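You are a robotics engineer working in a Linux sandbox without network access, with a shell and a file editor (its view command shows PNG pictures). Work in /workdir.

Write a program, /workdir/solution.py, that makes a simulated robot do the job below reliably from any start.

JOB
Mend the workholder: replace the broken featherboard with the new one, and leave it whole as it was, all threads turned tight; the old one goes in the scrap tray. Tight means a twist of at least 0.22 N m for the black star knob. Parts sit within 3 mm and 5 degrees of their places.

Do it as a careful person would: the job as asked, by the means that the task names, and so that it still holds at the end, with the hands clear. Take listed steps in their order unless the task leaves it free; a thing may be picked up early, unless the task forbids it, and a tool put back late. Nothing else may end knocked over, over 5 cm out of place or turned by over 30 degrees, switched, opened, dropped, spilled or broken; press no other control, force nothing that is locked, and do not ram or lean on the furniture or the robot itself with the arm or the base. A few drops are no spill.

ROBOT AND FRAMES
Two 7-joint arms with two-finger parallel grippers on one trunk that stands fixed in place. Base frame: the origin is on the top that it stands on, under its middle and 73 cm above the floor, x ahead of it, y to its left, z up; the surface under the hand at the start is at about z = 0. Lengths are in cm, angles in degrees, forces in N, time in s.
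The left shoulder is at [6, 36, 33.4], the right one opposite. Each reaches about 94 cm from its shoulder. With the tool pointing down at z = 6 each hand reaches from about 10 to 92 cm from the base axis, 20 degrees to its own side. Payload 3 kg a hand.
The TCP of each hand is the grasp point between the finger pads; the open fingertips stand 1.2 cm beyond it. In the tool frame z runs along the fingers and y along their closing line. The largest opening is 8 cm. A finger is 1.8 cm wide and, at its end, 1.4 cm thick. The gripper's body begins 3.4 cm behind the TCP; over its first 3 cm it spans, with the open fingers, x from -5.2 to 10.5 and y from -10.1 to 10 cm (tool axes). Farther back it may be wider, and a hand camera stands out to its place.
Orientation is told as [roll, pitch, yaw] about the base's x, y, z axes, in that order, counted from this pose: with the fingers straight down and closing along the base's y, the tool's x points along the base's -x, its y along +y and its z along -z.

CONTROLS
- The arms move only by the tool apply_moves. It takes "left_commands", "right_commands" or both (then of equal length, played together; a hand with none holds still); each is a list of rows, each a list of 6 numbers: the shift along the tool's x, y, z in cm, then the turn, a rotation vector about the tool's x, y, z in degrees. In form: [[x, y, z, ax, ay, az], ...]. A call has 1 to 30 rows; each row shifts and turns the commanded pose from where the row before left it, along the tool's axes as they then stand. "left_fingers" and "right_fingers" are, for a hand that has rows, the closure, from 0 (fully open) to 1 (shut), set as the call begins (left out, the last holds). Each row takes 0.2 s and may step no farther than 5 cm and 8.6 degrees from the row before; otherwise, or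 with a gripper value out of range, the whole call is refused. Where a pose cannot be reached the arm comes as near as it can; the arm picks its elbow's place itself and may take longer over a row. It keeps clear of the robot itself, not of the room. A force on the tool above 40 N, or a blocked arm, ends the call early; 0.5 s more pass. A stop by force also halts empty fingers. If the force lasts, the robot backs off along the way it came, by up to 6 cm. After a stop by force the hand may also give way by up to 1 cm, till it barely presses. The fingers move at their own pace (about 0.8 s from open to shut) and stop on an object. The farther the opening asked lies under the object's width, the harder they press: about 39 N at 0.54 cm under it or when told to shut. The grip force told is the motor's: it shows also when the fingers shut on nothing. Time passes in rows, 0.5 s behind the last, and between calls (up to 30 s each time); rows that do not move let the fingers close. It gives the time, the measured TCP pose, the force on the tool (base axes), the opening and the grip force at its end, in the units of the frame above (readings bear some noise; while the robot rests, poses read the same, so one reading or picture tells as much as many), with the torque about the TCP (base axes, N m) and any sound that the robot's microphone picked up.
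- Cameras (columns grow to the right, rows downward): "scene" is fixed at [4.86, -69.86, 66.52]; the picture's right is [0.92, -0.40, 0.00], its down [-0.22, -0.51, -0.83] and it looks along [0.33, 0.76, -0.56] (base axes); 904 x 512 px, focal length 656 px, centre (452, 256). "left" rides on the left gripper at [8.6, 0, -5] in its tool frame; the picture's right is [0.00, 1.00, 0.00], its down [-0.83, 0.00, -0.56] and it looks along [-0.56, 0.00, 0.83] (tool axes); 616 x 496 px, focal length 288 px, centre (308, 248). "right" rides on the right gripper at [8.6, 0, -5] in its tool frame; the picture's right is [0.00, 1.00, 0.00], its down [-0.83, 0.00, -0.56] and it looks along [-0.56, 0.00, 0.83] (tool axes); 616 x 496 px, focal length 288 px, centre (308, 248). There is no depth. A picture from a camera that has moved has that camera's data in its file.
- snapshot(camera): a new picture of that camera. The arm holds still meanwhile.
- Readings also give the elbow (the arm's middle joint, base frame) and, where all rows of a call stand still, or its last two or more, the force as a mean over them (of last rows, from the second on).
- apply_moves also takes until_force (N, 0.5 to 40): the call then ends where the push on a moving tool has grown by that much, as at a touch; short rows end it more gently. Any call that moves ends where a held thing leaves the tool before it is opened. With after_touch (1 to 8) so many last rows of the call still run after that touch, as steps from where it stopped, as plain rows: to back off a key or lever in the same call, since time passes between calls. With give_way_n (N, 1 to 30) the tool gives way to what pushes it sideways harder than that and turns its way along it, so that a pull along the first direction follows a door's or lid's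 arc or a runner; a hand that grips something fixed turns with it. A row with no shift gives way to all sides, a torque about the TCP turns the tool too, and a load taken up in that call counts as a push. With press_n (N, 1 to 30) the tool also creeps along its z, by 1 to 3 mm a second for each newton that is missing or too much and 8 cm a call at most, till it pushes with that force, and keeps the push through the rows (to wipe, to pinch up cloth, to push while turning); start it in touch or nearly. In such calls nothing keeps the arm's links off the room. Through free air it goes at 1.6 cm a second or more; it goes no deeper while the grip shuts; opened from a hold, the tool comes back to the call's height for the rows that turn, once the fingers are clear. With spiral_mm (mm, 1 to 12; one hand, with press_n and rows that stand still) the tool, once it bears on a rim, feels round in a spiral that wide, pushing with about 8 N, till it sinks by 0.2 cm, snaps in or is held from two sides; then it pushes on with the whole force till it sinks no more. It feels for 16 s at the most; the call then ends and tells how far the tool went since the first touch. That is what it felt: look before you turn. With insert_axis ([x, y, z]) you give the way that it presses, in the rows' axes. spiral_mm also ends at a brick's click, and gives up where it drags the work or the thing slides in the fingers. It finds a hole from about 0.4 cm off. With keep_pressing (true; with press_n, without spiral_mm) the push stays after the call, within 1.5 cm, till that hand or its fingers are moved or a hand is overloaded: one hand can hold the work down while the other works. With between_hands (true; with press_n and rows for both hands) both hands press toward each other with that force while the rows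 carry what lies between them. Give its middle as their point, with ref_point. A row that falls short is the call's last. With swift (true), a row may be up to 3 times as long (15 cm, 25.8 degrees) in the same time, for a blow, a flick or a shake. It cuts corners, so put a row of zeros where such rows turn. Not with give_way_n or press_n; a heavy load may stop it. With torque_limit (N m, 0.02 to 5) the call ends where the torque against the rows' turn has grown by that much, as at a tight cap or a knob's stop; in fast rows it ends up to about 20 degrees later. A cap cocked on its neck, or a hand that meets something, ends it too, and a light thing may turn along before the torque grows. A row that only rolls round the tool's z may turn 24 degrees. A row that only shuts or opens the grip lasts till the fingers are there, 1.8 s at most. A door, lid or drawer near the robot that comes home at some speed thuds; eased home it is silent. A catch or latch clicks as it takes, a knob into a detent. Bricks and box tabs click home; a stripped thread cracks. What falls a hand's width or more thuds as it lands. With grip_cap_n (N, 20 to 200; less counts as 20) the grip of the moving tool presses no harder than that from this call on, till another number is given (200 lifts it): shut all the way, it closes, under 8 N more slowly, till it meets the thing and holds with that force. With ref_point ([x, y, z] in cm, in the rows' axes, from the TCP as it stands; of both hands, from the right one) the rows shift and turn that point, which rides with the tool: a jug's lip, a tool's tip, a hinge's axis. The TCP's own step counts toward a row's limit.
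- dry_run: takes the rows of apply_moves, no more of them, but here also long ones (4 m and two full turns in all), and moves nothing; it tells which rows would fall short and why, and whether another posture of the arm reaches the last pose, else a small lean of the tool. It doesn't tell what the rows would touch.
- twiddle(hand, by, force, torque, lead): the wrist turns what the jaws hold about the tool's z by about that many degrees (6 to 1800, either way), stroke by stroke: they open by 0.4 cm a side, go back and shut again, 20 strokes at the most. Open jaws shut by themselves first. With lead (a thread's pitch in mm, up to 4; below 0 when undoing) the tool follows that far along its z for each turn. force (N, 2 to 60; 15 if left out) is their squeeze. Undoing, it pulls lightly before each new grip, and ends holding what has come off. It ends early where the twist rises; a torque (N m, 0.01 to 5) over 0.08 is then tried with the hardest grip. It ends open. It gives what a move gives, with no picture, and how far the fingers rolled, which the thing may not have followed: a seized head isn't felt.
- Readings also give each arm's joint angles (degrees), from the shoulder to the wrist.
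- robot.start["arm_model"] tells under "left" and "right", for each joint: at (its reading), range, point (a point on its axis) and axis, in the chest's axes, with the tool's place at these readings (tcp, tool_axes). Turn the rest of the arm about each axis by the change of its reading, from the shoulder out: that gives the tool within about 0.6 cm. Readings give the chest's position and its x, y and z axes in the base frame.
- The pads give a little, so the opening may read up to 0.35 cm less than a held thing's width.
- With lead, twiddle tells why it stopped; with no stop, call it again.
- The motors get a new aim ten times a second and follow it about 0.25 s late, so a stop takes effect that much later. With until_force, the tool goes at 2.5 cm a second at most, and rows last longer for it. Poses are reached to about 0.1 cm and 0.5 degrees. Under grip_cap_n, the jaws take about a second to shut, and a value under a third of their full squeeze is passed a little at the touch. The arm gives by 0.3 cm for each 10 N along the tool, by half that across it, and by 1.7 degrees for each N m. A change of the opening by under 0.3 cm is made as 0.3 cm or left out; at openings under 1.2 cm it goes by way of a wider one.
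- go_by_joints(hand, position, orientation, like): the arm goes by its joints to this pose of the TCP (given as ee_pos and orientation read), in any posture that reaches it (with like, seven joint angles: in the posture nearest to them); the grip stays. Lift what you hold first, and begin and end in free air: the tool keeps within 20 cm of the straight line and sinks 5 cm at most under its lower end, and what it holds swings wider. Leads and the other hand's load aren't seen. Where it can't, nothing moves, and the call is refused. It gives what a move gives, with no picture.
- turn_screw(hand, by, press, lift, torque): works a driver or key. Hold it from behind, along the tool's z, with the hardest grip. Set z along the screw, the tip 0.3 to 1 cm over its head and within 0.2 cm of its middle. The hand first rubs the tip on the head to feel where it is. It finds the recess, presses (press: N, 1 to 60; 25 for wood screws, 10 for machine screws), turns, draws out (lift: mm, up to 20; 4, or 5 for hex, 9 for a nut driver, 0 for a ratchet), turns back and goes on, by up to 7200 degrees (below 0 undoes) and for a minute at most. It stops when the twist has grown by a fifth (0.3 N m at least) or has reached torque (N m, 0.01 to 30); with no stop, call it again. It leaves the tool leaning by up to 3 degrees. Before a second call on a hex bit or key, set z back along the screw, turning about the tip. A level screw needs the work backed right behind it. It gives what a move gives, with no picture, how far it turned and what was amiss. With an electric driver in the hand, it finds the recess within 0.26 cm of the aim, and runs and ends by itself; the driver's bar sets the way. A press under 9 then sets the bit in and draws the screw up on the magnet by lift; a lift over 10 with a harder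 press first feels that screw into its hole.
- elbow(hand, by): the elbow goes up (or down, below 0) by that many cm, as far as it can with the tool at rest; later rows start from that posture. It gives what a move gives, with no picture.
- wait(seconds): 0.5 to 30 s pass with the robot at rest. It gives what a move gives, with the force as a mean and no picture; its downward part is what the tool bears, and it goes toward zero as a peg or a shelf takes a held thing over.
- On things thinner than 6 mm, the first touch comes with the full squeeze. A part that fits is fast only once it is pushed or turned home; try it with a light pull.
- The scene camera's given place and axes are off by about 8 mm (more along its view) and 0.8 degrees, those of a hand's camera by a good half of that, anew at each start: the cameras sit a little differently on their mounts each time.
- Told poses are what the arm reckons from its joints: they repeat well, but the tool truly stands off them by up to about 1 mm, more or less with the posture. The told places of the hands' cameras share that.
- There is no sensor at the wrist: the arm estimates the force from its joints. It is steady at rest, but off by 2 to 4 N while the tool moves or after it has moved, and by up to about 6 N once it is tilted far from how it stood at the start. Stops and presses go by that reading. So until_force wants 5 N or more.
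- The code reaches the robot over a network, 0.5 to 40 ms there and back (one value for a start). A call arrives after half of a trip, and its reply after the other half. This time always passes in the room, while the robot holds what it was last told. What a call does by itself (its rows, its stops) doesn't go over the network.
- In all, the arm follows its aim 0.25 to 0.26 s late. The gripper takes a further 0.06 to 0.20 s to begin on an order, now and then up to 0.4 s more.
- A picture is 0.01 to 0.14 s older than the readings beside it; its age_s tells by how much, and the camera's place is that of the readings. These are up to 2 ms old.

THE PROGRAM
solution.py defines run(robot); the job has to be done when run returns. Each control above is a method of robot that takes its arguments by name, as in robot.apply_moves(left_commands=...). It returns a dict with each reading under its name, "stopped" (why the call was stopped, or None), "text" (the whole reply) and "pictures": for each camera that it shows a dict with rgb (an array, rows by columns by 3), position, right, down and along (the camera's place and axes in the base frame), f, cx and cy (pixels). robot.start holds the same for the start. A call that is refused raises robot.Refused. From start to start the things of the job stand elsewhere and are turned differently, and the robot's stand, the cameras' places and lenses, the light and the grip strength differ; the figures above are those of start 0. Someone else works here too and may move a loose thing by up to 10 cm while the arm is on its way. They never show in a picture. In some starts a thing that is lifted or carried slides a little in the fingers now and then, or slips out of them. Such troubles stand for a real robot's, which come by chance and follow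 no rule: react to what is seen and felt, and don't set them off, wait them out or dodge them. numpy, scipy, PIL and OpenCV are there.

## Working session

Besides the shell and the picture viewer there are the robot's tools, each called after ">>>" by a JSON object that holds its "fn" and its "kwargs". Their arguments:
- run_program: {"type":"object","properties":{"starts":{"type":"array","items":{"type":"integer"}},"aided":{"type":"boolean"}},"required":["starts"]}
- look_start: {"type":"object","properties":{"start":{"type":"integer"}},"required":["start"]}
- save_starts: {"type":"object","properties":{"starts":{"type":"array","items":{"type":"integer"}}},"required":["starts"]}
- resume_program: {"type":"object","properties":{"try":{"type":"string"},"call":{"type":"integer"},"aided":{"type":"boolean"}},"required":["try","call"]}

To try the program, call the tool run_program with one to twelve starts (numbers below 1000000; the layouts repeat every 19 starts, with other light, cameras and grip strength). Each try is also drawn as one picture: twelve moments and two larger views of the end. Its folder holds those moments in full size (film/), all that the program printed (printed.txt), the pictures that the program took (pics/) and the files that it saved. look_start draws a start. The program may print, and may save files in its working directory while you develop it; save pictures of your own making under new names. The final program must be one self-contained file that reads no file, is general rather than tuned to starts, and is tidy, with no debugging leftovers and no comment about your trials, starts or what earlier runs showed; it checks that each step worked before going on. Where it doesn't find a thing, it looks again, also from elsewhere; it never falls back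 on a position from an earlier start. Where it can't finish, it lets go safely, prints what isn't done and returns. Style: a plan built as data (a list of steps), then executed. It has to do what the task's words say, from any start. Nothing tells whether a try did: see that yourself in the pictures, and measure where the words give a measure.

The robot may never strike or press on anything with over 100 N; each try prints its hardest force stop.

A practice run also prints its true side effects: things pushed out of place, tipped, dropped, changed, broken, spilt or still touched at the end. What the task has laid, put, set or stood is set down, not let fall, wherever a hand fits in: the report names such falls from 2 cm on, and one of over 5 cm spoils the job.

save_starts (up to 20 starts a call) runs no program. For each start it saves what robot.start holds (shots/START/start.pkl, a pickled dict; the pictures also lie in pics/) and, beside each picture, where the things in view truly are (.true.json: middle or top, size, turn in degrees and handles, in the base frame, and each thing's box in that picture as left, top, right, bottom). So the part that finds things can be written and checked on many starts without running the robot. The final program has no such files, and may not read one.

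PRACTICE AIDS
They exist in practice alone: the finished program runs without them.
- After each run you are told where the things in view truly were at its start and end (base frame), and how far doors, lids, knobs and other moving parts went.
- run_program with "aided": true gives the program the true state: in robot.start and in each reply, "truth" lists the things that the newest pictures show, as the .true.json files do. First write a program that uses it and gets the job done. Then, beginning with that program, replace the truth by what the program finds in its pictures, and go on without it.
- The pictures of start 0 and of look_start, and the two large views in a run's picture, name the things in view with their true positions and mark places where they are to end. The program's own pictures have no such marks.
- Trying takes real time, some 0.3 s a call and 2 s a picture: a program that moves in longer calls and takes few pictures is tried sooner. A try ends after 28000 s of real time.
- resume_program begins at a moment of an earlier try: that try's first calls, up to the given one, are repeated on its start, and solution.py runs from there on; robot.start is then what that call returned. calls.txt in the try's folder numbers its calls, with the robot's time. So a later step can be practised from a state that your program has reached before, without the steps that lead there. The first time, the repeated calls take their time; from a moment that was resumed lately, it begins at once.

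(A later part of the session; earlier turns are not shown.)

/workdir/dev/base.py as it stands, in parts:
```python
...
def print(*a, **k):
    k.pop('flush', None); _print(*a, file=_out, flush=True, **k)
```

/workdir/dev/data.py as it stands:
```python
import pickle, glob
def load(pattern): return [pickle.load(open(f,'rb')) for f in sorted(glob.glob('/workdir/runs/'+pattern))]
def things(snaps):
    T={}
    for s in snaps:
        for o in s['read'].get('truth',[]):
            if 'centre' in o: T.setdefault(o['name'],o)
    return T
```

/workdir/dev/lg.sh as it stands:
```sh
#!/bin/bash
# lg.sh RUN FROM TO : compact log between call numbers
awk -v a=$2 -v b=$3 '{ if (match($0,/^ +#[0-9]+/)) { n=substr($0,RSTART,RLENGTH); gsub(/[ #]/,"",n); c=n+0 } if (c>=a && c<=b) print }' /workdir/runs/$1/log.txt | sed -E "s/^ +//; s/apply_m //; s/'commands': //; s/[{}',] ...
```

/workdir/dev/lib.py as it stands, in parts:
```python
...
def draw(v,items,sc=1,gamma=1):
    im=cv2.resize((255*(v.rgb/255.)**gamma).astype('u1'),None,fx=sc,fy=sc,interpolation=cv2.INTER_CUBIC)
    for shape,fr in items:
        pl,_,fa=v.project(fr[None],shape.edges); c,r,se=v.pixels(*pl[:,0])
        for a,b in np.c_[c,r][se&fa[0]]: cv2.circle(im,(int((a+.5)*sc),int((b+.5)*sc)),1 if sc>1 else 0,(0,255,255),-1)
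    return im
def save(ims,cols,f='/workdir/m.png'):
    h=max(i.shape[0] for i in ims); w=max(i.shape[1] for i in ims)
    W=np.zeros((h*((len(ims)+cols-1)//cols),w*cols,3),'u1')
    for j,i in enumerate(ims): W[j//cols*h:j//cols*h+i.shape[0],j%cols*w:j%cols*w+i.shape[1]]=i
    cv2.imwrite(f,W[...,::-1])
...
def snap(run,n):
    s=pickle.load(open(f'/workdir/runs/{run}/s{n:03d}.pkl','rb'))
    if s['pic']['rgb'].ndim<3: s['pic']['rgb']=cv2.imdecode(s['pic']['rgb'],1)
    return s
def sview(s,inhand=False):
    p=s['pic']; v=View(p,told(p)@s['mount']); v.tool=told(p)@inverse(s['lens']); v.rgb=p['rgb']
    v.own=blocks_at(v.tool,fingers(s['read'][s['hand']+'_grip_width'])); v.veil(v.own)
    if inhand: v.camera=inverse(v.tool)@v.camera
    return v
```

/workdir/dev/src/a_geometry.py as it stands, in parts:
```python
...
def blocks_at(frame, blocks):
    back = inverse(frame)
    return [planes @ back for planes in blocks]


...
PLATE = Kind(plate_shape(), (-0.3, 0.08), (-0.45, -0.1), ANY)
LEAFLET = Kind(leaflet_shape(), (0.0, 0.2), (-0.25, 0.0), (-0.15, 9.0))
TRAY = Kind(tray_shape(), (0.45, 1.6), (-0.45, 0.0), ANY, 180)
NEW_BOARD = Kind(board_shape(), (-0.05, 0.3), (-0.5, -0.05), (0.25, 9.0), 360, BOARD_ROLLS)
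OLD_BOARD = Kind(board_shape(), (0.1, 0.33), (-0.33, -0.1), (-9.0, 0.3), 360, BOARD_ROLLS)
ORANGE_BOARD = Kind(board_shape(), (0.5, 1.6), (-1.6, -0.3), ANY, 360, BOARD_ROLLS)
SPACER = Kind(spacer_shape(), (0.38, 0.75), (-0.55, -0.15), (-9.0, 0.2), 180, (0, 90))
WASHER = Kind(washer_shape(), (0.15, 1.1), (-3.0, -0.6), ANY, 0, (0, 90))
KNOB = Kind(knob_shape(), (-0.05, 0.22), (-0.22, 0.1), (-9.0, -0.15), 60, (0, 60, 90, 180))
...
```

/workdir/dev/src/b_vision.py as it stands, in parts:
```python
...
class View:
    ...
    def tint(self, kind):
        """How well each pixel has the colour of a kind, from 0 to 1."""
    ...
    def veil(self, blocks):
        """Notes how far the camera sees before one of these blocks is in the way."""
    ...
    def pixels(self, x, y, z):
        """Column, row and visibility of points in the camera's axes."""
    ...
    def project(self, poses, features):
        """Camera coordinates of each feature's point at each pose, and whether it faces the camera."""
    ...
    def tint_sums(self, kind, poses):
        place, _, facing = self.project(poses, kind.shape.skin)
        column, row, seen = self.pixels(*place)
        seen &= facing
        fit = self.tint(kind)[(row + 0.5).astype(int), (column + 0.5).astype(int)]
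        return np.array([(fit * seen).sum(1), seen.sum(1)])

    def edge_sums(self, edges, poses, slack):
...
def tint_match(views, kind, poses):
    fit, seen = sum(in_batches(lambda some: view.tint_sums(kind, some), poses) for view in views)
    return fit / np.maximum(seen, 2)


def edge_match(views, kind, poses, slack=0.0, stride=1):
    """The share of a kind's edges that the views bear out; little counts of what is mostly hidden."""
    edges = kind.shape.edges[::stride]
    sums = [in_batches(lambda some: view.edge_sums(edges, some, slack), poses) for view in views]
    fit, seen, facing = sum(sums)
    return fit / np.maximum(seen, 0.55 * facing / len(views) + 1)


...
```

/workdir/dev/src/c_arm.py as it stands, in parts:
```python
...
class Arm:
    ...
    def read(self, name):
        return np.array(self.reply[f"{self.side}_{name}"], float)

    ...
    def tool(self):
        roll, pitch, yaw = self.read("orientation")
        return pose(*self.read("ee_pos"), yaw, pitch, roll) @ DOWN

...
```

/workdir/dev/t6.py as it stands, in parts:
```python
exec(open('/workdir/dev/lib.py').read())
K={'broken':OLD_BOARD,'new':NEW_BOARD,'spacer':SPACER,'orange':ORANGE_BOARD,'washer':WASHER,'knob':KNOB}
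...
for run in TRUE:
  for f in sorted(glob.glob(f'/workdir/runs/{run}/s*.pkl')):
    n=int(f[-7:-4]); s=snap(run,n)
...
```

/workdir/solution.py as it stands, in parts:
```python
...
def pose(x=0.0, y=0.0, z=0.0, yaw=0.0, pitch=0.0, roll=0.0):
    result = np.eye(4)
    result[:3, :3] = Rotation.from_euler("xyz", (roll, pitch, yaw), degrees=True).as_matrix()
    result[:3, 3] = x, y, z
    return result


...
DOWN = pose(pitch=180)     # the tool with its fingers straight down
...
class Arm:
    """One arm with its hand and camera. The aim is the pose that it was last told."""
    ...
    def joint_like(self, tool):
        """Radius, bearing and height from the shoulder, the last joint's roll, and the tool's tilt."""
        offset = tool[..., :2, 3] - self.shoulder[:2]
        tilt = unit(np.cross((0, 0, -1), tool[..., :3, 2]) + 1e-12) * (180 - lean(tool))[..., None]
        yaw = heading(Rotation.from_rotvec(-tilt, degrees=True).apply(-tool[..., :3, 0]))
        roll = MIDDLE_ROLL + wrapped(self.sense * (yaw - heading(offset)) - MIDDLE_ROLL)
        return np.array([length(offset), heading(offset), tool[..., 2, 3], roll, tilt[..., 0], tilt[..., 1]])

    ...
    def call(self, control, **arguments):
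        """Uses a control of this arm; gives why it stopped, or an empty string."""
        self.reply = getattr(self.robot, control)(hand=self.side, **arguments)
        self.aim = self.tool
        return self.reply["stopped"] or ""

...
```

```bash
cd /workdir; grep -E "^ +#(408|409|410|460|461|462) " runs/012_start9/log.txt | sed -E 's/ q \[[^]]*\]//' | cut -c1-420; grep -h "X \[" runs/012_*/log.txt | sed -E 's/[0-9.-]+/N/g' | sort | uniq -c | sort -rn | cut -c1-220 | head -20;  grep -oh "STOP .*" runs/012_*/log.txt | sed -E 's/[0-9.-]+/N/g; s/left|right/X/' | sort | uniq -c | sort -rn | cut -c1-250
```

```text
    #408 apply_m r {'commands': 1, 'fingers': 1.0} t852.4 [29.75, 7.76, 10.24] [-0.1, 0.0, 148.9] F [0.5, -0.1, 2.3] Mz 0.21 w 3.74 STOP stopped in row 1 (right hand): the force on the tool passed its limit at 40 N (the readings are from after the stop); the commanded pose is now the measured one
    #409 apply_m r {'commands': 19, 'torque_limit': 0.35} t857.3 [29.72, 7.76, 10.19] [0.1, 0.2, -39.1] F [8.4, 10.6, -5.5] Mz -0.02 w 3.8 
    #410 apply_m r {'commands': 1, 'fingers': 0.35} t858.6 [29.73, 7.77, 10.19] [0.1, 0.2, -39.3] F [1.7, 0.2, 0.3] Mz -0.01 w 5.18 
    #460 apply_m r {'commands': 5, 'until_force': 8.0} t995.1 [35.74, 13.51, 10.26] [0.7, -0.3, 15.2] F [-0.6, 1.6, -0.8] Mz 0.15 w 3.74 STOP stopped in row 1 (right hand): the force on the tool changed by as much as was asked; the commanded pose now lies on the row's line, as far along as the tool got
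    #461 apply_m r {'commands': 1} t995.8 [35.74, 13.51, 10.26] [0.4, 0.3, 15.2] F [-1.4, -1.9, -0.3] Mz 0.17 w 3.74 
    #462 apply_m r {'commands': 1, 'fingers': 0.35} t996.7 [35.74, 13.53, 10.26] [-0.1, 0.2, 15.2] F [0.3, 1.0, -1.5] Mz 0.26 w 5.26 
    252       X ['hardest press of base, trunk or arm so far: N N']
     22       X ['the left tool went since the first touch: [N, N, N]']
     16       X ['fingers rolled: N', 'strokes: N', 'stopped: the twist at the wrist rose to the torque asked for']
     14       X ['left hand out of reach, approached as far as the arm can: row N']
     13       X ['the left forearm leant on something, up to N N', 'hardest press of base, trunk or arm so far: N N', 'stops so far: N']
      8       X ['right hand out of reach, approached as far as the arm can: row N']
      5       X ['the left tool went since the first touch: [N, N, N]', 'hardest press of base, trunk or arm so far: N N']
      5       X ['stops so far: N, the hardest at N N']
      5       X ['fingers rolled: N', 'strokes: N']
      3       X ['the left forearm leant on something, up to N N', 'hardest press of base, trunk or arm so far: N N']
      3       X ['left hand out of reach, approached as far as the arm can: row N', 'hardest press of base, trunk or arm so far: N N']
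      2       X ['the right tool went since the first touch: [N, N, N]']
      2       X ['right hand out of reach, approached as far as the arm can: row N (row N: the arm would meet the other arm; short by N cm and N degrees)']
      2       X ['hardest press of base, trunk or arm so far: N N', 'fingers rolled: N', 'strokes: N', 'stopped: the twist at the wrist rose to the torque asked for']
      1       X ['the left forearm leant on something, up to N N', 'heard: thud', 'hardest press of base, trunk or arm so far: N N']
      1       X ['left hand out of reach, approached as far as the arm can: row N (row N: the arm would meet the other arm; short by N cm and N degrees)']
      1       X ['hardest press of base, trunk or arm so far: N N', 'stops so far: N, the hardest at N N']
      1       X ["left hand out of reach, approached as far as the arm can: row N (row N: the arm would meet the robot's body; short by N cm and N degrees)", 'hardest press of base, trunk or arm so far: N N']
    218 STOP stopped in row N (X hand): the force on the tool changed by as much as was asked; the commanded pose now lies on the row's line, as far along as the tool got
     26 STOP stopped in row N (X hand): it sank and bears again, or is held from two sides; the commanded pose is now the measured one
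     18 STOP the twist at the wrist rose to the torque asked for
     18 STOP stopped in row N (X hand): the torque grew by the amount asked; the commanded pose is now the measured one
     10 STOP stopped in row N (X hand): the arm was blocked (forearm on something outside); the commanded pose is now the measured one
      6 STOP stopped in row N (X hand): the force on the tool passed its limit at N N (the readings are from after the stop); the commanded pose is now the measured one
      5 STOP stopped in row N (X hand): the held thing left the tool; the commanded pose is now the measured one
      3 STOP stopped in row N (X hand): the arm was blocked; the commanded pose is now the measured one
```

```bash
cd /workdir; W=190 dev/lg.sh 012_start2 6 28 | grep -v "^T"
```

```text
#6 r 14 t20 [35.02 23.93 18.88] [-0.3 0 18.3] F [0.3 -0.3 1] w 7.99 
#7 snap s002
search ([35.33 26.09 -0.41] np.float64(-90.7) 0.4) 0.93
#8 r 3 t23.6 [39.34 15.65 18.96] [0 -0.1 18.3] F [0 1.9 0] w 7.99 
#9 snap s003
search ([35.44 26.13 -0.45] np.float64(-90.7) 0.2) 0.88
#10 r 12 t29.3 [34.77 23.67 18.95] [0.1 0.3 108.2] F [-1.2 0.5 1.3] w 7.99 
#11 snap s004
search ([34.97 25.45 -0.42] np.float64(-90.8) 0.3) 0.88
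#12 r 12 t34.5 [31.18 22.75 18.97] [0 0.1 -162] F [-0.9 1.3 -0.1] w 7.99 
#13 snap s005
search ([35.57 25.06 -0.43] np.float64(-90.7) 0.8) 0.85
#14 r 3 t38.1 [35.59 14.4 18.92] [-0.1 0.1 -162.3] F [0 0.7 0.7] w 7.99 
#15 snap s006
search ([35.74 25.12 -0.43] np.float64(-90.7) 0.2) 0.83
> calibrate right workholder (([35.45 25.61 -0] np.float64(-90.0) 0.0) [-0.66 0.37 -0.32 0.34 0.51 -0.6])
== attempt put_aside rear knob call 15
> route rear knob table ((right np.float64(0.0) ([0 -0 2.2] np.float64(120.0) 0.0)) None)
#16 r 21 t51.3 [35.42 29.61 13.53] [0.1 0.3 30.3] F [-1.2 1.1 1.8] w 7.99 
#17 snap s007
search ([35.41 29.63 8.35] np.float64(-91.2) 0.0) 0.11
#18 r 23 t58.5 [39.77 22.13 24.04] [0.1 0.1 -149] F [-0.1 0.3 2.1] w 7.99 
#19 snap s008
#20 r 13 t63.4 [37.19 24.93 24.02] [0.3 -0.2 110.9] F [-1.6 -1 0.9] w 7.99 
#21 snap s009
#22 r 13 t68.4 [30.52 23.65 24.08] [0.3 -0.2 10.8] F [1.4 0.9 2.4] w 7.99 
#23 snap s010
search ([35.4 29.65 7.3] np.float64(-150.0) 1.5) 0.81
search ([35.39 29.59 7.29] np.float64(-89.8) 0.0) 0.78
> look_round rear knob  (True True ([35.44 29.61 7.4] np.float64(-89.8) 0.0))
> hunt rear knob ([35.44 29.61 7.4] np.float64(-89.8) 0.0)
> sight right rear knob  (False ([35.44 29.61 7.4] np.float64(-89.8) 0.0))
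> route rear knob table ((right np.float64(0.0) ([0 -0 2.2] np.float64(120.0) 0.0)) None)
#24 r 4 t75.6 [35.44 29.54 13.54] [-0.4 0.3 30.4] F [-0.9 1.5 1.8] w 7.99 
#25 snap s011
search ([35.47 29.55 8.23] np.float64(-81.9) 0.0) 0.07
#26 r 23 t82.9 [39.69 22.15 24.03] [0 0.4 -149.1] F [-1.7 -0.1 1.4] w 7.99 
#27 snap s012
#28 r 13 t88.2 [37.18 24.96 24] [0.1 -0.1 110.9] F [0.6 0.9 -1.2] w 7.99 
```

```bash
cd /workdir; for d in runs/012_*; do grep -B1 -E "leant on|was blocked;" $d/log.txt | grep -v "^--" | sed -E "s/^ +//; s/apply_m //; s/'commands': //; s/ Mz [-0-9.]+//; s/STOP stopped in/S/; s/the commanded.*//; s/, 'hardest press of base, trunk or arm so far//; s/\.0,/,/g" | cut -c1-210 | sed "s/^/${d##*start} /" | head -8; done; cat > dev/t9.py <<'E'
exec(open('/workdir/dev/lib.py').read())
s=snap('012_start2',7); v=sview(s); P=s['frames']['workholder'][0]
F=s['frames']['rear knob'][0]
print(v.tint_sums(KNOB,F[None]),v.edge_sums(KNOB.shape.edges,F[None],0))
a=draw(v,[(KNOB.shape,F)]); t=(v.tint(KNOB)*255).astype('u1')
save([a,np.dstack([t]*3)],2)
pl,_,fa=v.project(F[None],KNOB.shape.skin); c,r,se=v.pixels(*pl[:,0]); m=se&fa[0]
print([np.round(t[r[m].astype(int),c[m].astype(int)],2) for t in v.tones])
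E
python3 dev/t9.py
```

```text
1 #206 l {13} t411.1 [47.57, 19.03, 32.57] [-0.2, -0.4, -25.5] F [1.5, -0.7, -0.7] w 6.57 q [-98, 30, 125, 137, -27, 64, 18.0] S row 13 (left hand): the arm was blocked (forearm on something outside); 
1 X ['the left forearm leant on something, up to 48 N': 35 N', 'stops so far: 1']
1 #207 l {7} t412.9 [46.56, 19.66, 35.73] [-0.5, 2, -24.8] F [3.9, 1.4, 1.6] w 6.57 q [-102, 31, 130, 134, -24, 71, 17.0] S row 3 (left hand): the arm was blocked (forearm on something outside); 
1 X ['the left forearm leant on something, up to 38 N': 36 N', 'stops so far: 2']
1 #242 l {18} t497.0 [27.86, 18.02, 13.92] [0.1, 0, -152.4] F [2.7, 0.2, -1.2] w 5.3 q [80, -32, -56, 174, -49, 36, -81.0] S row 18 (left hand): the arm was blocked (forearm on something outside); 
1 X ['the left forearm leant on something, up to 31 N': 36 N', 'stops so far: 3']
1 #245 l {18} t508.4 [28.1, 18.44, 13.69] [-0.2, -0.2, -155.9] F [3.5, 0.7, 1.1] w 5.3 q [80, -32, -57, 174, -49, 35, -85.0] S row 18 (left hand): the arm was blocked (forearm on something outside); 
1 X ['the left forearm leant on something, up to 40 N': 36 N', 'stops so far: 4']
12 #255 l {20} t494.4 [60.37, 26.62, 13.75] [0.4, 0, -149.4] F [1.4, -0.5, -0.5] w 5.33 q [-39, 27, 49, 126, -31, 40, -118.0] S row 20 (left hand): the arm was blocked (forearm on something outside); 
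12 X ['the left forearm leant on something, up to 79 N': 45 N', 'stops so far: 1']
12 #256 l {28, 'until_force': 8.0} t495.8 [60.42, 26.52, 12.81] [0.3, 0.4, -149.6] F [2.4, 0.4, 0.1] w 5.33 q [-38, 28, 47, 126, -33, 39, -117.0] S row 4 (left hand): the arm was blocked (forearm on something outs
12 X ['the left forearm leant on something, up to 59 N': 55 N', 'stops so far: 2']
12 #257 l {1, 'fingers': 0.18} t496.7 [60.48, 26.58, 12.82] [0.2, 0.5, -149.7] F [2, 0.1, 1.5] w 6.55 q [-38, 28, 47, 126, -33, 39, -117.0] 
12 X ['the left forearm leant on something, up to 17 N', 'heard: thud': 55 N']
12 #258 l {1} t497.4 [60.4, 26.58, 14.76] [0.3, 0.4, -149.6] F [0.5, 0.4, 0.9] w 6.55 q [-40, 25, 50, 126, -30, 41, -119.0] 
12 X ['the left forearm leant on something, up to 21 N': 55 N']
[[ 1.65]
 [17.  ]] [[50.47]
 [79.  ]
 [79.  ]]
[array([0.25, 0.27, 0.21, 0.27, 0.27, 0.28, 0.33, 0.32, 0.27, 0.36, 0.32, 0.29, 0.34, 0.24, 0.58, 0.33, 0.49], dtype=float32), array([-0.42, -0.3 , -0.36, -0.36, -0.27, -0.37, -0.27, -0.35, -0.31, -0.27, -0.29, -0.2 , -0.26, -0.29, -0.36, -0.17, -0.23], dtype=float32), array([-1.1 , -1.24, -1.29, -1.41, -1.28, -1.35, -1.21, -1.32, -1.08, -1.18, -1.12, -1.01, -0.89, -1.12, -1.02, -0.79, -0.99])]
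```

View /workdir/m.png

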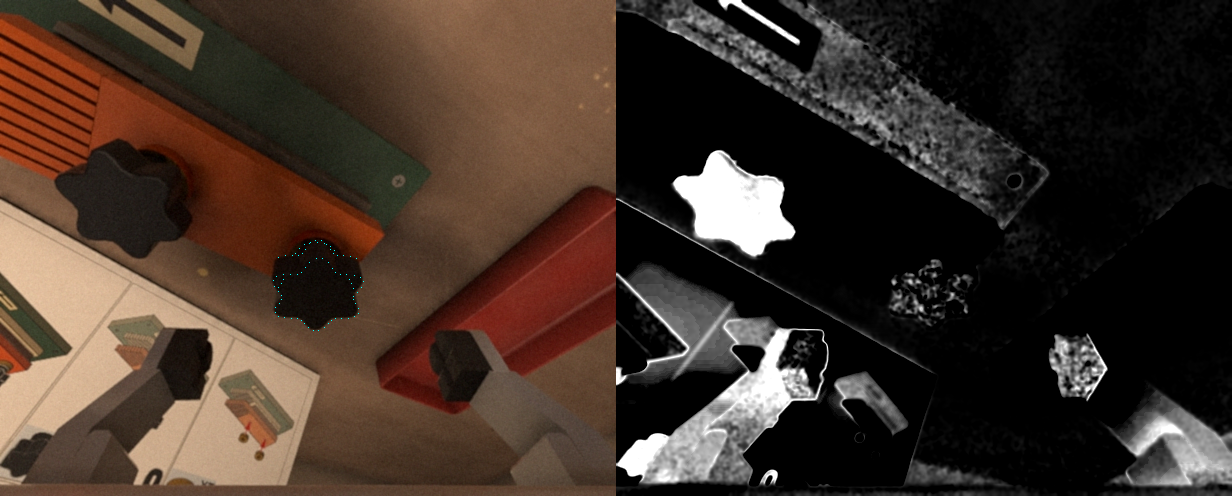

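```bash
cd /workdir; grep -h -B1 -A1 "go_by_j" runs/01[0-2]_*/log.txt | grep -v "^--\|^==\|  >" | sed -E "s/^ +//; s/apply_m //; s/'commands': //; s/ F \[[^]]*\] Mz [-0-9.]+//; s/\{'position.*\}//; s/\.0,/,/g" | cut -c1-150 | head -24; python3 - <<'E'
import pickle,numpy as np
np.set_printoptions(precision=2,suppress=True,linewidth=200)
s=pickle.load(open('/workdir/shots/0/start.pkl','rb'))
for h in('left','right'):
    for k,v in s['arm_model'][h].items(): print(h,k,np.array(v).tolist())
E
```

```text
X ['hardest press of base, trunk or arm so far: 36 N']
#209 go_by_j l  t419.4 [40.12, 24.54, 56.02] [-0.3, 21.8, -18.5] w 6.57 q [16, -18, 2, 101, 1, 118, -0.0] 
X ['hardest press of base, trunk or arm so far: 36 N']
#249 r {6} t525.3 [35.82, -15.72, 55.98] [0.3, 21.6, 34.4] w 6.03 q [-76, 32, 132, 100, -15, 122, 24.0] 
#250 go_by_j r  t530.6 [35.84, -15.69, 56.0] [0.3, 21.8, 34.5] w 6.03 q [32, -18, 1, 101, 0, 118, -1.0] 
#251 r {25} t536.2 [14.58, 13.61, 23.98] [0.1, 0.3, -130.8] w 6.03 q [67, -1, 13, 134, -0, 46, -149.0] 
#298 l {6} t596.4 [40.07, 47.57, 55.97] [0, 21.7, 18.5] w 3.74 q [-137, 29, 136, 101, -12, 121, 20.0] 
#299 go_by_j l  t601.5 [40.06, 47.54, 55.94] [0, 21.7, 18.3] w 3.74 q [-21, -18, 2, 102, 0, 118, -1.0] 
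#300 l {19} t605.9 [46.75, -2.52, 13.6] [-0.1, 0.1, -104.8] w 3.74 q [19, 21, 24, 125, -14, 37, -52.0] 
#431 r {6} t913.6 [36.17, -16.25, 56.08] [0.1, 21.7, 33.4] w 5.26 q [-94, 25, 141, 101, -10, 120, 15.0] 
#432 go_by_j r  t919.5 [36.16, -16.28, 56.09] [0.1, 21.6, 33.6] w 5.26 q [32, -18, 1, 101, 0, 118, -1.0] 
#433 r {15} t923.1 [51.77, 18.31, 13.53] [-0.4, -0.1, -15.4] w 5.26 q [45, 42, 6, 87, -5, 52, 68.0] 
left at [6.01, -9.92, 4.15, 128.09, 0.82, 61.83, 9.72]
left range [[-164.0, 164.0], [-99.0, 99.0], [-164.0, 164.0], [6.0, 174.0], [-164.0, 164.0], [-33.0, 179.0], [-209.0, 119.0]]
left point [[6.0, 36.0, 0.0], [6.0, 36.0, 0.0], [0.59, 36.57, 31.13], [8.59, 35.13, 32.55], [45.77, 28.64, 21.68], [45.77, 28.64, 21.68], [54.44, 27.16, 10.97]]
left axis [[0.0, 0.0, -1.0], [0.1047, 0.9945, 0.0], [0.1713, -0.018, -0.9851], [0.1753, 0.9844, 0.0125], [-0.8687, 0.1487, 0.4724], [0.1687, 0.9857, -0.0001], [0.0004, 0.0, 1.0]]
left slides [False, False, False, False, False, False, False]
left tcp [54.43, 27.16, 0.97]
left tool_axes [[-1.0, -0.0002, 0.0004], [-0.0002, 1.0, 0.0], [-0.0004, 0.0, -1.0]]
right at [6.14, 7.44, 4.79, 107.94, -0.67, 64.69, 11.12]
right range [[-164.0, 164.0], [-99.0, 99.0], [-164.0, 164.0], [6.0, 174.0], [-164.0, 164.0], [-33.0, 179.0], [-209.0, 119.0]]
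right point [[6.0, -36.0, 0.0], [6.0, -36.0, 0.0], [10.07, -35.56, 31.34], [18.1, -34.01, 30.27], [55.63, -26.69, 21.29], [55.63, -26.69, 21.29], [64.25, -24.98, 10.59]]
right axis [[0.0, 0.0, 1.0], [-0.1069, 0.9943, 0.0], [0.1287, 0.0138, 0.9916], [-0.1889, 0.9819, 0.0108], [0.8866, 0.1753, -0.4281], [-0.1938, 0.981, 0.0003], [-0.0007, 0.0002, -1.0]]
right slides [False, False, False, False, False, False, False]
right tcp [64.25, -24.98, 0.59]
right tool_axes [[-1.0, -0.001, 0.0007], [-0.001, 1.0, 0.0002], [-0.0007, 0.0002, -1.0]]
```

```bash
cd /workdir; Q=1 W=150 dev/lg.sh 012_start12 236 256 | grep -v "^T\|search\|snap\|fingers" | sed -E 's/ F \[[^]]*\]//'; echo; Q=1 W=200 dev/lg.sh 012_start3 316 323 | grep -v "snap"; echo;  Q=1 W=200 dev/lg.sh 012_start13 305 311 | grep -v "snap"
```

```text
> sight left scrap tray  (np.True_ ([37.14 18.04 -0] np.float64(1.3) 0.0))
#237 l 12 t454.4 [33.81 18.02 13.48] [0.2 0.2 1.2] w 5.29 q [-7 -16 47 167 27 27 16] 
> look_in_hand left ([0.2 -0.14 2.24] [-0.5 -0.3 -0.2] 0.5)
#239 l 1 t457.6 [33.95 18.08 13.46] [0.4 0.1 1.6] Mz 0 w 5.29 q [-8 -16 47 167 26 27 16] 
#240 l 5 t459.1 [33.96 18.08 6.15] [0.5 0 1.6] w 5.29 q [-16 9 39 165 -36 10 60] 
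#241 l 6 uf: 9 t460.9 [34.01 18.16 3.39] [0.6 0.1 1.6] w 5.29 q [-3 16 22 161 -55 8 75] 
#242 l 9 uf: 6 t462.6 [34.04 18.12 2.65] [0.4 0 1.6] w 5.29 q [-2 18 21 159 -61 8 80] STOP r6 touch
#244 l 5 t465.8 [33.93 18.18 13.47] [0.5 0.1 1.8] w 6.01 q [-14 -18 55 167 32 28 12] 
#245 l 10 t468.4 [37.09 18.1 17.99] [0.5 0 -75] w 6.01 q [-2 -20 36 162 20 35 -59] 
> sight left broken fb  (np.True_ ([33.79 17.99 0.4] np.float64(1.5) 0.0))
== attempt fit new fb call 246
> route new fb studs ((left np.float64(0.7) ([0 -0 1.75] np.float64(180.0) 0.0)) ([60.69 28.28 0] np.float64(29.7) 0.0))
#247 l 10 t475.8 [26.03 -14.17 13.35] [-0.1 0.1 -99.7] w 6.01 q [21 25 46 128 -29 38 -11] 
> sight left new fb  (np.True_ ([26.08 -14.49 0] np.float64(80.4) 0.0))
#250 l 1 t481.7 [26.15 -14.47 13.4] [-0.1 0 -99.7] w 7.09 q [21 25 46 127 -29 38 -11] 
#251 l 7 t483.7 [26.21 -14.48 3.33] [0 0.1 -99.4] w 7.09 q [31 38 33 124 -42 30 -2] 
#252 l 5 uf: 9 t485.2 [26.17 -14.5 1.75] [0.1 0 -99.4] w 7.09 q [33 40 31 123 -44 29 -1] 
#254 l 10 t489.4 [26.15 -14.46 13.5] [0 0 -99.4] w 5.33 q [22 24 46 128 -28 38 -12] 
#255 l 20 t494.4 [60.37 26.62 13.75] [0.4 0 -149.4] Mz 0 w 5.33 q [-39 27 49 126 -31 40 -118] STOP r20 the arm was blocked (forearm 
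X [the left forearm leant on something up to 79 N hardest press of base trunk or arm so far: 45 N stops so far: 1]
!! TROUBLE in set_down left table  : the left hand did not arrive
!! TROUBLE in slide_on left : the new fb cannot go to the studs as it is held
!! TROUBLE in slide_on left : the new fb cannot go to the studs as it is held
#256 l 28 uf: 8 t495.8 [60.42 26.52 12.81] [0.3 0.4 -149.6] w 5.33 q [-38 28 47 126 -33 39 -117] STOP r4 the arm was blocked (forearm 
X [the left forearm leant on something up to 59 N hardest press of base trunk or arm so far: 55 N stops so far: 2]

#316 l 1 t613.4 [14.5 -11.65 13.52] [0.1 0.1 -74.9] F [1.4 0.8 -1.4] w 4.46 q [41 12 37 140 -14 31 15] 
#317 l 8 t615.5 [14.44 -11.67 2.76] [-0.3 0 -74.9] F [-0.5 0.3 0.3] w 4.46 q [52 29 22 137 -33 19 29] 
#318 l 4 uf: 9 t616.8 [14.45 -11.66 1.39] [-0.3 -0.1 -74.9] F [0.5 -0.1 0.9] w 4.46 q [54 31 20 136 -34 18 30] 
#319 l 1 fingers: 1 t617.9 [14.43 -11.66 1.36] [-0.3 -0.1 -74.9] F [0.7 0 0.4] w 0 q [54 31 20 136 -35 18 30] 
!! TROUBLE in take front washer studs : the fingers did not get the front washer
#320 l 1 fingers: 0.85 t619 [14.43 -11.66 1.36] [-0.3 -0.1 -74.9] F [0.7 0 0.6] w 1.19 q [54 31 20 136 -35 18 30] 
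#321 l 5 t620.5 [14.44 -11.55 13.47] [-0.3 -0.1 -74.9] F [-0.2 -0.5 -1.6] w 1.19 q [40 12 38 141 -14 31 15] 
#322 l 19 t624.9 [17.93 -14.97 23.55] [0.3 -0.1 140.6] F [-0.9 0.6 -2.2] w 1.19 q [18 6 59 130 -6 47 -138] 
X [left hand out of reach approached as far as the arm can: row 19 (row 19: the arm would meet the other arm; short by 0.4 cm and 5 degrees)]
!! TROUBLE in look_round front washer  : the left hand did not arrive
#323 l 2 t626 [18.02 -10.25 24.01] [-0.1 0.2 134.9] F [-0.5 -1.4 -1.7] w 1.19 q [18 -9 58 139 10 46 -157] 

#305 l 8 t631.2 [38.48 16.44 13.47] [-0.1 0.2 -90] F [-0.2 1.1 0.4] w 5.15 q [42 -5 -12 160 -3 25 -57] 
search ([38.6 16.64 -0] np.float64(-90.2) 0.0) 0.97
search ([38.6 16.64 -0] np.float64(-90.2) 0.0) 0.97
> sight left orange fb  (np.True_ ([38.6 16.64 -0] np.float64(-90.2) 0.0))
#307 l 1 fingers: 0.11 t635 [38.51 16.51 13.49] [-0.2 0 -90.1] F [0 1.2 0.4] w 7.07 q [42 -5 -12 160 -2 25 -58] 
#308 l 1 t635.7 [38.62 16.63 13.49] [-0.2 0 -90.1] F [0.3 0.5 0.2] w 7.07 q [42 -5 -12 160 -2 25 -58] 
#309 l 7 t637.6 [38.61 16.63 3.48] [-0.2 0 -90.1] F [-0.7 1.4 -0.9] w 7.07 q [41 16 -6 157 16 7 -71] 
#310 l 5 uf: 9 t638.9 [38.58 16.64 2.64] [-0.2 -0.2 -90.1] F [-0.7 0.5 0.4] w 7.07 q [39 18 -4 157 17 5 -72] STOP r4 touch
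!! TROUBLE in take orange fb studs : something is in the way of the orange fb
#311 l 1 fingers: 0 t639.9 [38.57 16.64 2.63] [-0.2 -0.2 -90.1] F [-1 0.6 -0.1] w 7.94 q [39 18 -4 157 17 5 -72] 
```

```bash
cd /workdir; cat dev/src/[a-c]_*.py > solution.py; cat >> solution.py <<'E'

def canon(arm, tool):
    r, b, z, roll = arm.joint_like(tool)[:4]
    r, h = r - 8.8, z + 20.7 - arm.shoulder[2]
    d = np.hypot(r, h); a = np.degrees(np.arctan2(r, h))
    be = np.degrees(np.arccos(np.clip((d*d+32.66**2-39.28**2)/(2*d*32.66),-1,1))); ga = np.degrees(np.arccos(np.clip((d*d-32.66**2+39.28**2)/(2*d*39.28),-1,1)))
    q2 = a - be - 14.63; q24 = a + ga + 12.13
    return [-arm.sense*b, q2, 0, q24-q2, 0, 180-q24, roll]
def run(robot):
    import time
    L = Arm(robot, "left"); R = Arm(robot, "right")
    def go(arm, x, y, z, yaw, like=None):
        like = like or [float(v) for v in canon(arm, pose(x, y, z, yaw) @ DOWN)]
        t = arm.reply["clock"]
        try:
            s = arm.call("go_by_joints", position=[x, y, z], orientation=[0, 0, yaw], like=like)
            r = arm.reply
            x_ = [l for l in r["text"].split("\n") if l.strip() and not l.startswith(("left_", "right_", "chest", "clock", "left joints", "right joints", "truth"))]
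            print((x, y, z, yaw), "t", r["clock"], arm.read("ee_pos"), arm.read("orientation"), "like", np.round(like).astype(int).tolist(), "q", np.round(arm.read("joint angles")).astype(int).tolist(), x_)
        except robot.Refused as e:
            print((x, y, z, yaw), "REFUSED", e)
    go(R, 40, -36, 56, 0)
    go(L, 40.5, -4.5, 13.5, -90)
    go(L, 40.5, -4.5, 13.5, 0)
    go(L, 40.5, -4.5, 13.5, 160)
    go(L, 26, -14, 13.5, -100)
    go(L, 60.4, 26.6, 13.5, -150)
    go(L, 60.4, 26.6, 13.5, -150, [-60, 33, 70, 126, -45, 48, -118])
    go(L, 34, 18, 13.5, 0)
    go(L, 14.5, -11.6, 13.5, -75)
    go(L, 12, -5, 13.5, -75)
    go(L, 40.5, -0.5, 11.2, -90)
    go(L, 40.5, -0.5, 9.2, -90)
    go(L, 40.5, -0.5, 13.5, -90)
    go(L, 70, 12, 13.5, -90)
    go(L, 45, -25, 13.5, -90)
    go(L, 64, -10, 10, -90)
    go(L, 30, 50, 20, -90)
E
```

```text
(no output)
```

>>> {"fn": "run_program", "kwargs": {"starts": [12], "aided": true}}

```text
start 12: the program ran to its end; ended at 42 s after 17 calls; force stops 2, the hardest at 40 N; side effects: none; picture: runs/013_start12/film.png
truly, at the start (base frame, cm): new featherboard middle [26.6, -11.0, 0.7], turned 81.0 degrees; walnut spacer middle [40.5, -4.5, 4.2], turned -90.0 degrees; orange featherboard middle [40.5, -7.9, 5.9], turned -90.0 degrees; thick brass washer middle [40.5, -0.5, 7.0], turned -90.0 degrees; thick brass washer middle [40.5, -8.5, 7.0], turned -90.0 degrees; black star knob middle [40.5, -0.5, 8.7], turned -90.0 degrees; black star knob middle [40.5, -8.5, 8.7], turned -90.0 degrees; broken featherboard middle [40.5, -7.9, 2.5], turned -90.0 degrees; feather scrap top [37.1, 18.2, 0.4], turned -88.0 degrees; featherboard leaflet middle [65.7, -19.2, 13.3], turned -87.0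 degrees; scrap tray middle [37.1, 18.2, 1.5], turned -88.0 degrees
truly, at the end (base frame, cm): new featherboard middle [26.6, -11.0, 0.7], turned 81.0 degrees; walnut spacer middle [40.5, -4.5, 4.2], turned -90.0 degrees; orange featherboard middle [40.5, -7.9, 5.9], turned -90.0 degrees; thick brass washer middle [40.5, -0.5, 7.0], turned -90.0 degrees; thick brass washer middle [40.5, -8.5, 7.0], turned -90.0 degrees; black star knob middle [40.5, -0.5, 8.7], turned -90.0 degrees; black star knob middle [40.5, -8.5, 8.7], turned -90.0 degrees; broken featherboard middle [40.5, -7.9, 2.5], turned -90.0 degrees; feather scrap top [37.1, 18.2, 0.4], turned -88.0 degrees; scrap tray middle [37.1, 18.2, 1.5], turned -88.0 degrees
: the arm was blocked (forearm on something outside); the commanded pose is now the measured one']
(34, 18, 13.5, 0) t 26.2 [33.99 18.06 13.48] [ 0.  -0.1  0.2] like [33, -12, 0, 168, 0, 24, 33] q [31, -12, 2, 168, 1, 24, 32] ['hardest press of base, trunk or arm so far: 39 N', 'stops so far: 1']
(14.5, -11.6, 13.5, -75) t 28.2 [ 14.48 -11.58  13.52] [ -0.1   0.2 -75.2] like [80, 9, 0, 141, 0, 30, 5] q [76, 9, 3, 141, -1, 30, 5] ['hardest press of base, trunk or arm so far: 39 N', 'stops so far: 1']
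(12, -5, 13.5, -75) t 29.3 [12.01 -5.06 13.47] [ -0.2   0.  -75.1] like [82, 0, 0, 154, 0, 26, 7] q [77, 0, 5, 154, 0, 26, 6] ['hardest press of base, trunk or arm so far: 39 N', 'stops so far: 1']
(40.5, -0.5, 11.2, -90) t 31.2 [40.55 -0.45 11.22] [ -0.2  -0.2 -90.1] like [47, 15, 0, 137, 0, 28, -43] q [46, 15, 1, 137, 0, 28, -44] ['hardest press of base, trunk or arm so far: 39 N', 'stops so far: 1']
(40.5, -0.5, 9.2, -90) t 32.0 [40.53 -0.52  9.19] [ -0.1  -0.2 -90. ] like [47, 18, 0, 137, 0, 25, -43] q [46, 18, 1, 137, 0, 25, -43] ['hardest press of base, trunk or arm so far: 39 N', 'stops so far: 1']
(40.5, -0.5, 13.5, -90) t 32.9 [40.44 -0.48 13.47] [ -0.1  -0.2 -90. ] like [47, 12, 0, 137, 0, 31, -43] q [45, 12, 1, 137, 0, 31, -43] ['hardest press of base, trunk or arm so far: 39 N', 'stops so far: 1']
(70, 12, 13.5, -90) t 35.6 [69.93 11.96 13.51] [ -0.1  -0.2 -90. ] like [21, 37, 0, 95, 0, 48, -69] q [20, 37, 1, 95, 0, 48, -69] ['hardest press of base, trunk or arm so far: 39 N', 'stops so far: 1']
(45, -25, 13.5, -90) t 38.1 [ 45.07 -24.91  13.5 ] [ -0.1  -0.2 -90. ] like [57, 44, 0, 83, 0, 53, -33] q [56, 44, 2, 83, -2, 53, -32] ['hardest press of base, trunk or arm so far: 39 N', 'stops so far: 1']
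(64, -10, 10, -90) t 39.1 [ 47.56 -23.65  13.19] [  0.1  -0.1 -90.3] like [38, 50, 0, 77, 0, 53, -52] q [54, 45, 2, 82, -2, 53, -34] ['hardest press of base, trunk or arm so far: 39 N', 'stops so far: 2, the hardest at 40 N', 'stopped (left hand): the force on the tool passed its limit at 40 N (the readings are from after the stop); the commanded pose is now the measured one']
(30, 50, 20, -90) t 41.7 [43.58 45.41 24.81] [ -6.5   9.8 -88.3] like [-30, -38, 0, 176, 0, 43, -120] q [15, -20, -25, 150, -23, 56, -82] ['hardest press of base, trunk or arm so far: 39 N', 'stops so far: 3, the hardest at 40 N', 'stopped (left hand): the force on the tool passed its limit at 40 N (the readings are from after the stop); the commanded pose is now the measured one']
```

```bash
cd /workdir; head -7 runs/013_start12/printed.txt | cut -c1-260; W=200 dev/lg.sh 012_start13 296 325 | grep -E "^T|search|TROUBLE|touch" | head -12; W=200 dev/lg.sh 012_start3 305 330 | grep -E "^T|search|TROUBLE"
```

```text
(40, -36, 56, 0) t 1.8 [ 39.99 -35.99  56.01] [ 0.4 -0.1  0.2] like [0, -36, 0, 119, 0, 97, 0] q [0, -36, 0, 119, 0, 97, 0] []
(40.5, -4.5, 13.5, -90) t 4.0 [40.48 -4.52 13.51] [  0.   -0.2 -90. ] like [50, 15, 0, 131, 0, 33, -40] q [49, 15, 1, 131, 0, 33, -40] []
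(40.5, -4.5, 13.5, 0) t 6.8 [40.49 -4.51 13.46] [0.  0.  0.1] like [50, 15, 0, 131, 0, 33, 50] q [49, 15, 1, 131, 0, 33, 50] []
(40.5, -4.5, 13.5, 160) t 12.2 [40.48 -4.48 13.47] [  0.    0.  159.9] like [50, 15, 0, 131, 0, 33, -150] q [49, 15, 0, 131, 0, 33, -150] []
(26, -14, 13.5, -100) t 15.8 [ 25.97 -14.06  13.44] [   0.    0. -100.] like [68, 16, 0, 130, 0, 34, -32] q [68, 16, 0, 130, 0, 34, -32] []
(60.4, 26.6, 13.5, -150) t 19.0 [60.37 26.61 13.5 ] [   0.     0.2 -150.1] like [10, 18, 0, 127, 0, 35, -140] q [9, 18, 1, 127, -1, 35, -140] []
(60.4, 26.6, 13.5, -150) t 21.9 [58.29 25.47 10.03] [  -3.8   -3.7 -152. ] like [-60, 33, 70, 126, -45, 48, -118] q [-32, 30, 43, 125, -32, 42, -119] ['the left forearm leant on something, up to 110 N', 'hardest press of base, trunk or arm so far: 39 N', 'stop
#299 l 8 uf: 8 t614.8 [40.58 45.55 9.88] [0 0.2 -90.1] F [-0.5 -0.3 -0.9] w 3.97 STOP r6 touch
X [the left tool went since the first touch: [-0.07 -0.15 0]]
T walnut spacer 40.5 45.4 4.2 -89 0
search ([40.57 45.46 3.15] np.float64(-89.4) 0.2) 0.98
search ([38.6 16.64 -0] np.float64(-90.2) 0.0) 0.97
search ([38.6 16.64 -0] np.float64(-90.2) 0.0) 0.97
#310 l 5 uf: 9 t638.9 [38.58 16.64 2.64] [-0.2 -0.2 -90.1] F [-0.7 0.5 0.4] w 7.07 STOP r4 touch
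!! TROUBLE in take orange fb studs : something is in the way of the orange fb
T orange fb 37.4 6.4 0.7 -89 0
search ([37.5 9.81 0.02] np.float64(-89.3) 0.2) 0.95
search ([37.43 9.83 0] np.float64(-89.4) 0.0) 0.96
search ([37.43 9.83 -0] np.float64(-89.4) 0.0) 0.96
T orange fb 40.6 -8 5.9 -90 0
search ([40.61 -4.65 5.24] np.float64(-89.9) 0.2) 0.94
search ([14.47 -11.66 0] np.float64(90.2) 0.0) 0.93
search ([14.47 -11.66 0] np.float64(9.4) 0.0) 0.96
!! TROUBLE in take front washer studs : the fingers did not get the front washer
!! TROUBLE in look_round front washer  : the left hand did not arrive
T thick brass washer 20.8 -12.4 0.4 92 0
search ([20.8 -12.51 0.04] np.float64(23.5) 1.4) 0.97
```

```bash
cd /workdir; cat > dev/t10.py <<'E'
exec(open('/workdir/dev/lib.py').read())
K={'workholder':PLATE,'leaflet':LEAFLET,'tray':TRAY,'broken':OLD_BOARD,'new':NEW_BOARD,'spacer':SPACER,'orange':ORANGE_BOARD,'washer':WASHER,'knob':KNOB}
kind=lambda n:[w for w in K if w in n][0]
rows=[]
for run in sys.argv[2:]:
  for f in sorted(glob.glob(f'/workdir/runs/{run}/s*.pkl'))[:60]:
    n=int(f[-7:-4]); s=snap(run,n)
    if n<7 or (n%2 and n>20): continue
    v=sview(s); fr={m:F for m,(F,_) in s['frames'].items() if F is not None and not(s['held'] and s['held'][0]==m)}
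    held=blocks_at(v.tool@s['held'][1],K[kind(s['held'][0])].shape.blocks) if s['held'] else []
    med=[float(np.median(t)) for t in v.tones[:2]]
    for m,F in fr.items():
        k=K[kind(m)]
        pl,_,fa=v.project(F[None],k.shape.skin); v.veil([]); c,r,se=v.pixels(*pl[:,0])
        if (se&fa[0]).sum()<4: continue
        v.veil(v.own+held+[b for o,G in fr.items() if o!=m for b in blocks_at(G,K[kind(o)].shape.blocks)])
        c,r,se=v.pixels(*pl[:,0]); ok=se&fa[0]
        if ok.sum()<4: continue
        e=edge_match([v],k,F[None],.15)[0]
        if e<.62: continue
        rows.append((run,n,kind(m),e,tint_match([v],k,F[None])[0],med,np.array([t[(r[ok]+.5).astype(int),(c[ok]+.5).astype(int)] for t in v.tones]).T))
pickle.dump(rows,open(sys.argv[1],'wb'))
E
export OMP_NUM_THREADS=1 OPENBLAS_NUM_THREADS=1; time (python3 dev/t10.py /tmp/c1.pkl 011_start0 011_start7 012_start1 012_start2 012_start3 012_start4 012_start5 & python3 dev/t10.py /tmp/c2.pkl 012_start6 012_start9 012_start11 012_start12 012_start13 012_start16 012_start17; wait)
cat > dev/t11.py <<'E'
import pickle,numpy as np
np.set_printoptions(precision=2,suppress=True,linewidth=200)
R=sum([pickle.load(open(f'/tmp/c{i}.pkl','rb')) for i in(1,2)],[])
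print('median',np.percentile([r[5] for r in R],[1,50,99],axis=0).T)
for k in sorted({r[2] for r in R}):
    S=[r for r in R if r[2]==k]; m=np.array([np.median(r[6],0) for r in S]); P=[0,2,50,98,100]
    print(k[:7].ljust(7),len(S),'tint',np.percentile([r[4] for r in S],[0,2,10,50]),'red',np.percentile(m[:,0],P),'blue',np.percentile(m[:,1],P),'light',np.percentile(m[:,2],P))
E
python3 dev/t11.py
```

```text
median [[ 0.21  0.27  0.33]
 [-0.33 -0.27 -0.13]]
broken  61 tint [0.   0.   0.   0.89] red [0.18 0.19 0.24 0.61 0.62] blue [-0.65 -0.6  -0.26 -0.11 -0.1 ] light [-1.16 -1.1   0.24  0.52  0.74]
knob    325 tint [0.07 0.19 0.67 0.88] red [0.08 0.1  0.16 0.28 0.33] blue [-0.31 -0.28 -0.15  0.01  0.03] light [-1.59 -1.15 -0.6  -0.08  0.04]
leaflet 15 tint [0.7  0.73 0.84 0.93] red [0.12 0.12 0.17 0.2  0.21] blue [-0.22 -0.22 -0.19 -0.14 -0.14] light [0.29 0.3  0.45 0.5  0.5 ]
new     81 tint [0.   0.51 0.78 1.  ] red [0.   0.01 0.17 0.25 0.44] blue [-0.5  -0.37 -0.28 -0.01 -0.01] light [-0.64 -0.06  0.49  0.66  0.83]
orange  240 tint [0.3  0.84 0.97 1.  ] red [0.42 0.58 0.82 0.92 0.99] blue [-1.2  -1.07 -0.74 -0.43 -0.31] light [-0.3  -0.22  0.06  0.27  0.37]
spacer  61 tint [0.44 0.72 0.9  1.  ] red [0.33 0.36 0.48 0.53 0.54] blue [-0.52 -0.49 -0.38 -0.23 -0.2 ] light [-0.41 -0.38 -0.1   0.13  0.15]
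tray    97 tint [0.77 0.96 0.99 1.  ] red [0.57 0.62 0.97 1.12 1.16] blue [-0.46 -0.37 -0.27 -0.07 -0.02] light [-1.14 -1.07 -0.32  0.15  0.29]
washer  283 tint [0.09 0.24 0.62 0.93] red [0.16 0.26 0.4  1.1  1.25] blue [-1.69 -1.62 -1.16 -0.71 -0.45] light [-1.58 -1.32 -0.31  0.49  0.63]
workhol 245 tint [0.53 0.95 1.   1.  ] red [-0.16 -0.15 -0.08  0.    0.12] blue [-0.38 -0.35 -0.28 -0.14 -0.12] light [-0.36 -0.29 -0.13  0.06  0.15]
real	7m37.888s
user	14m14.080s
sys	0m9.176s
```

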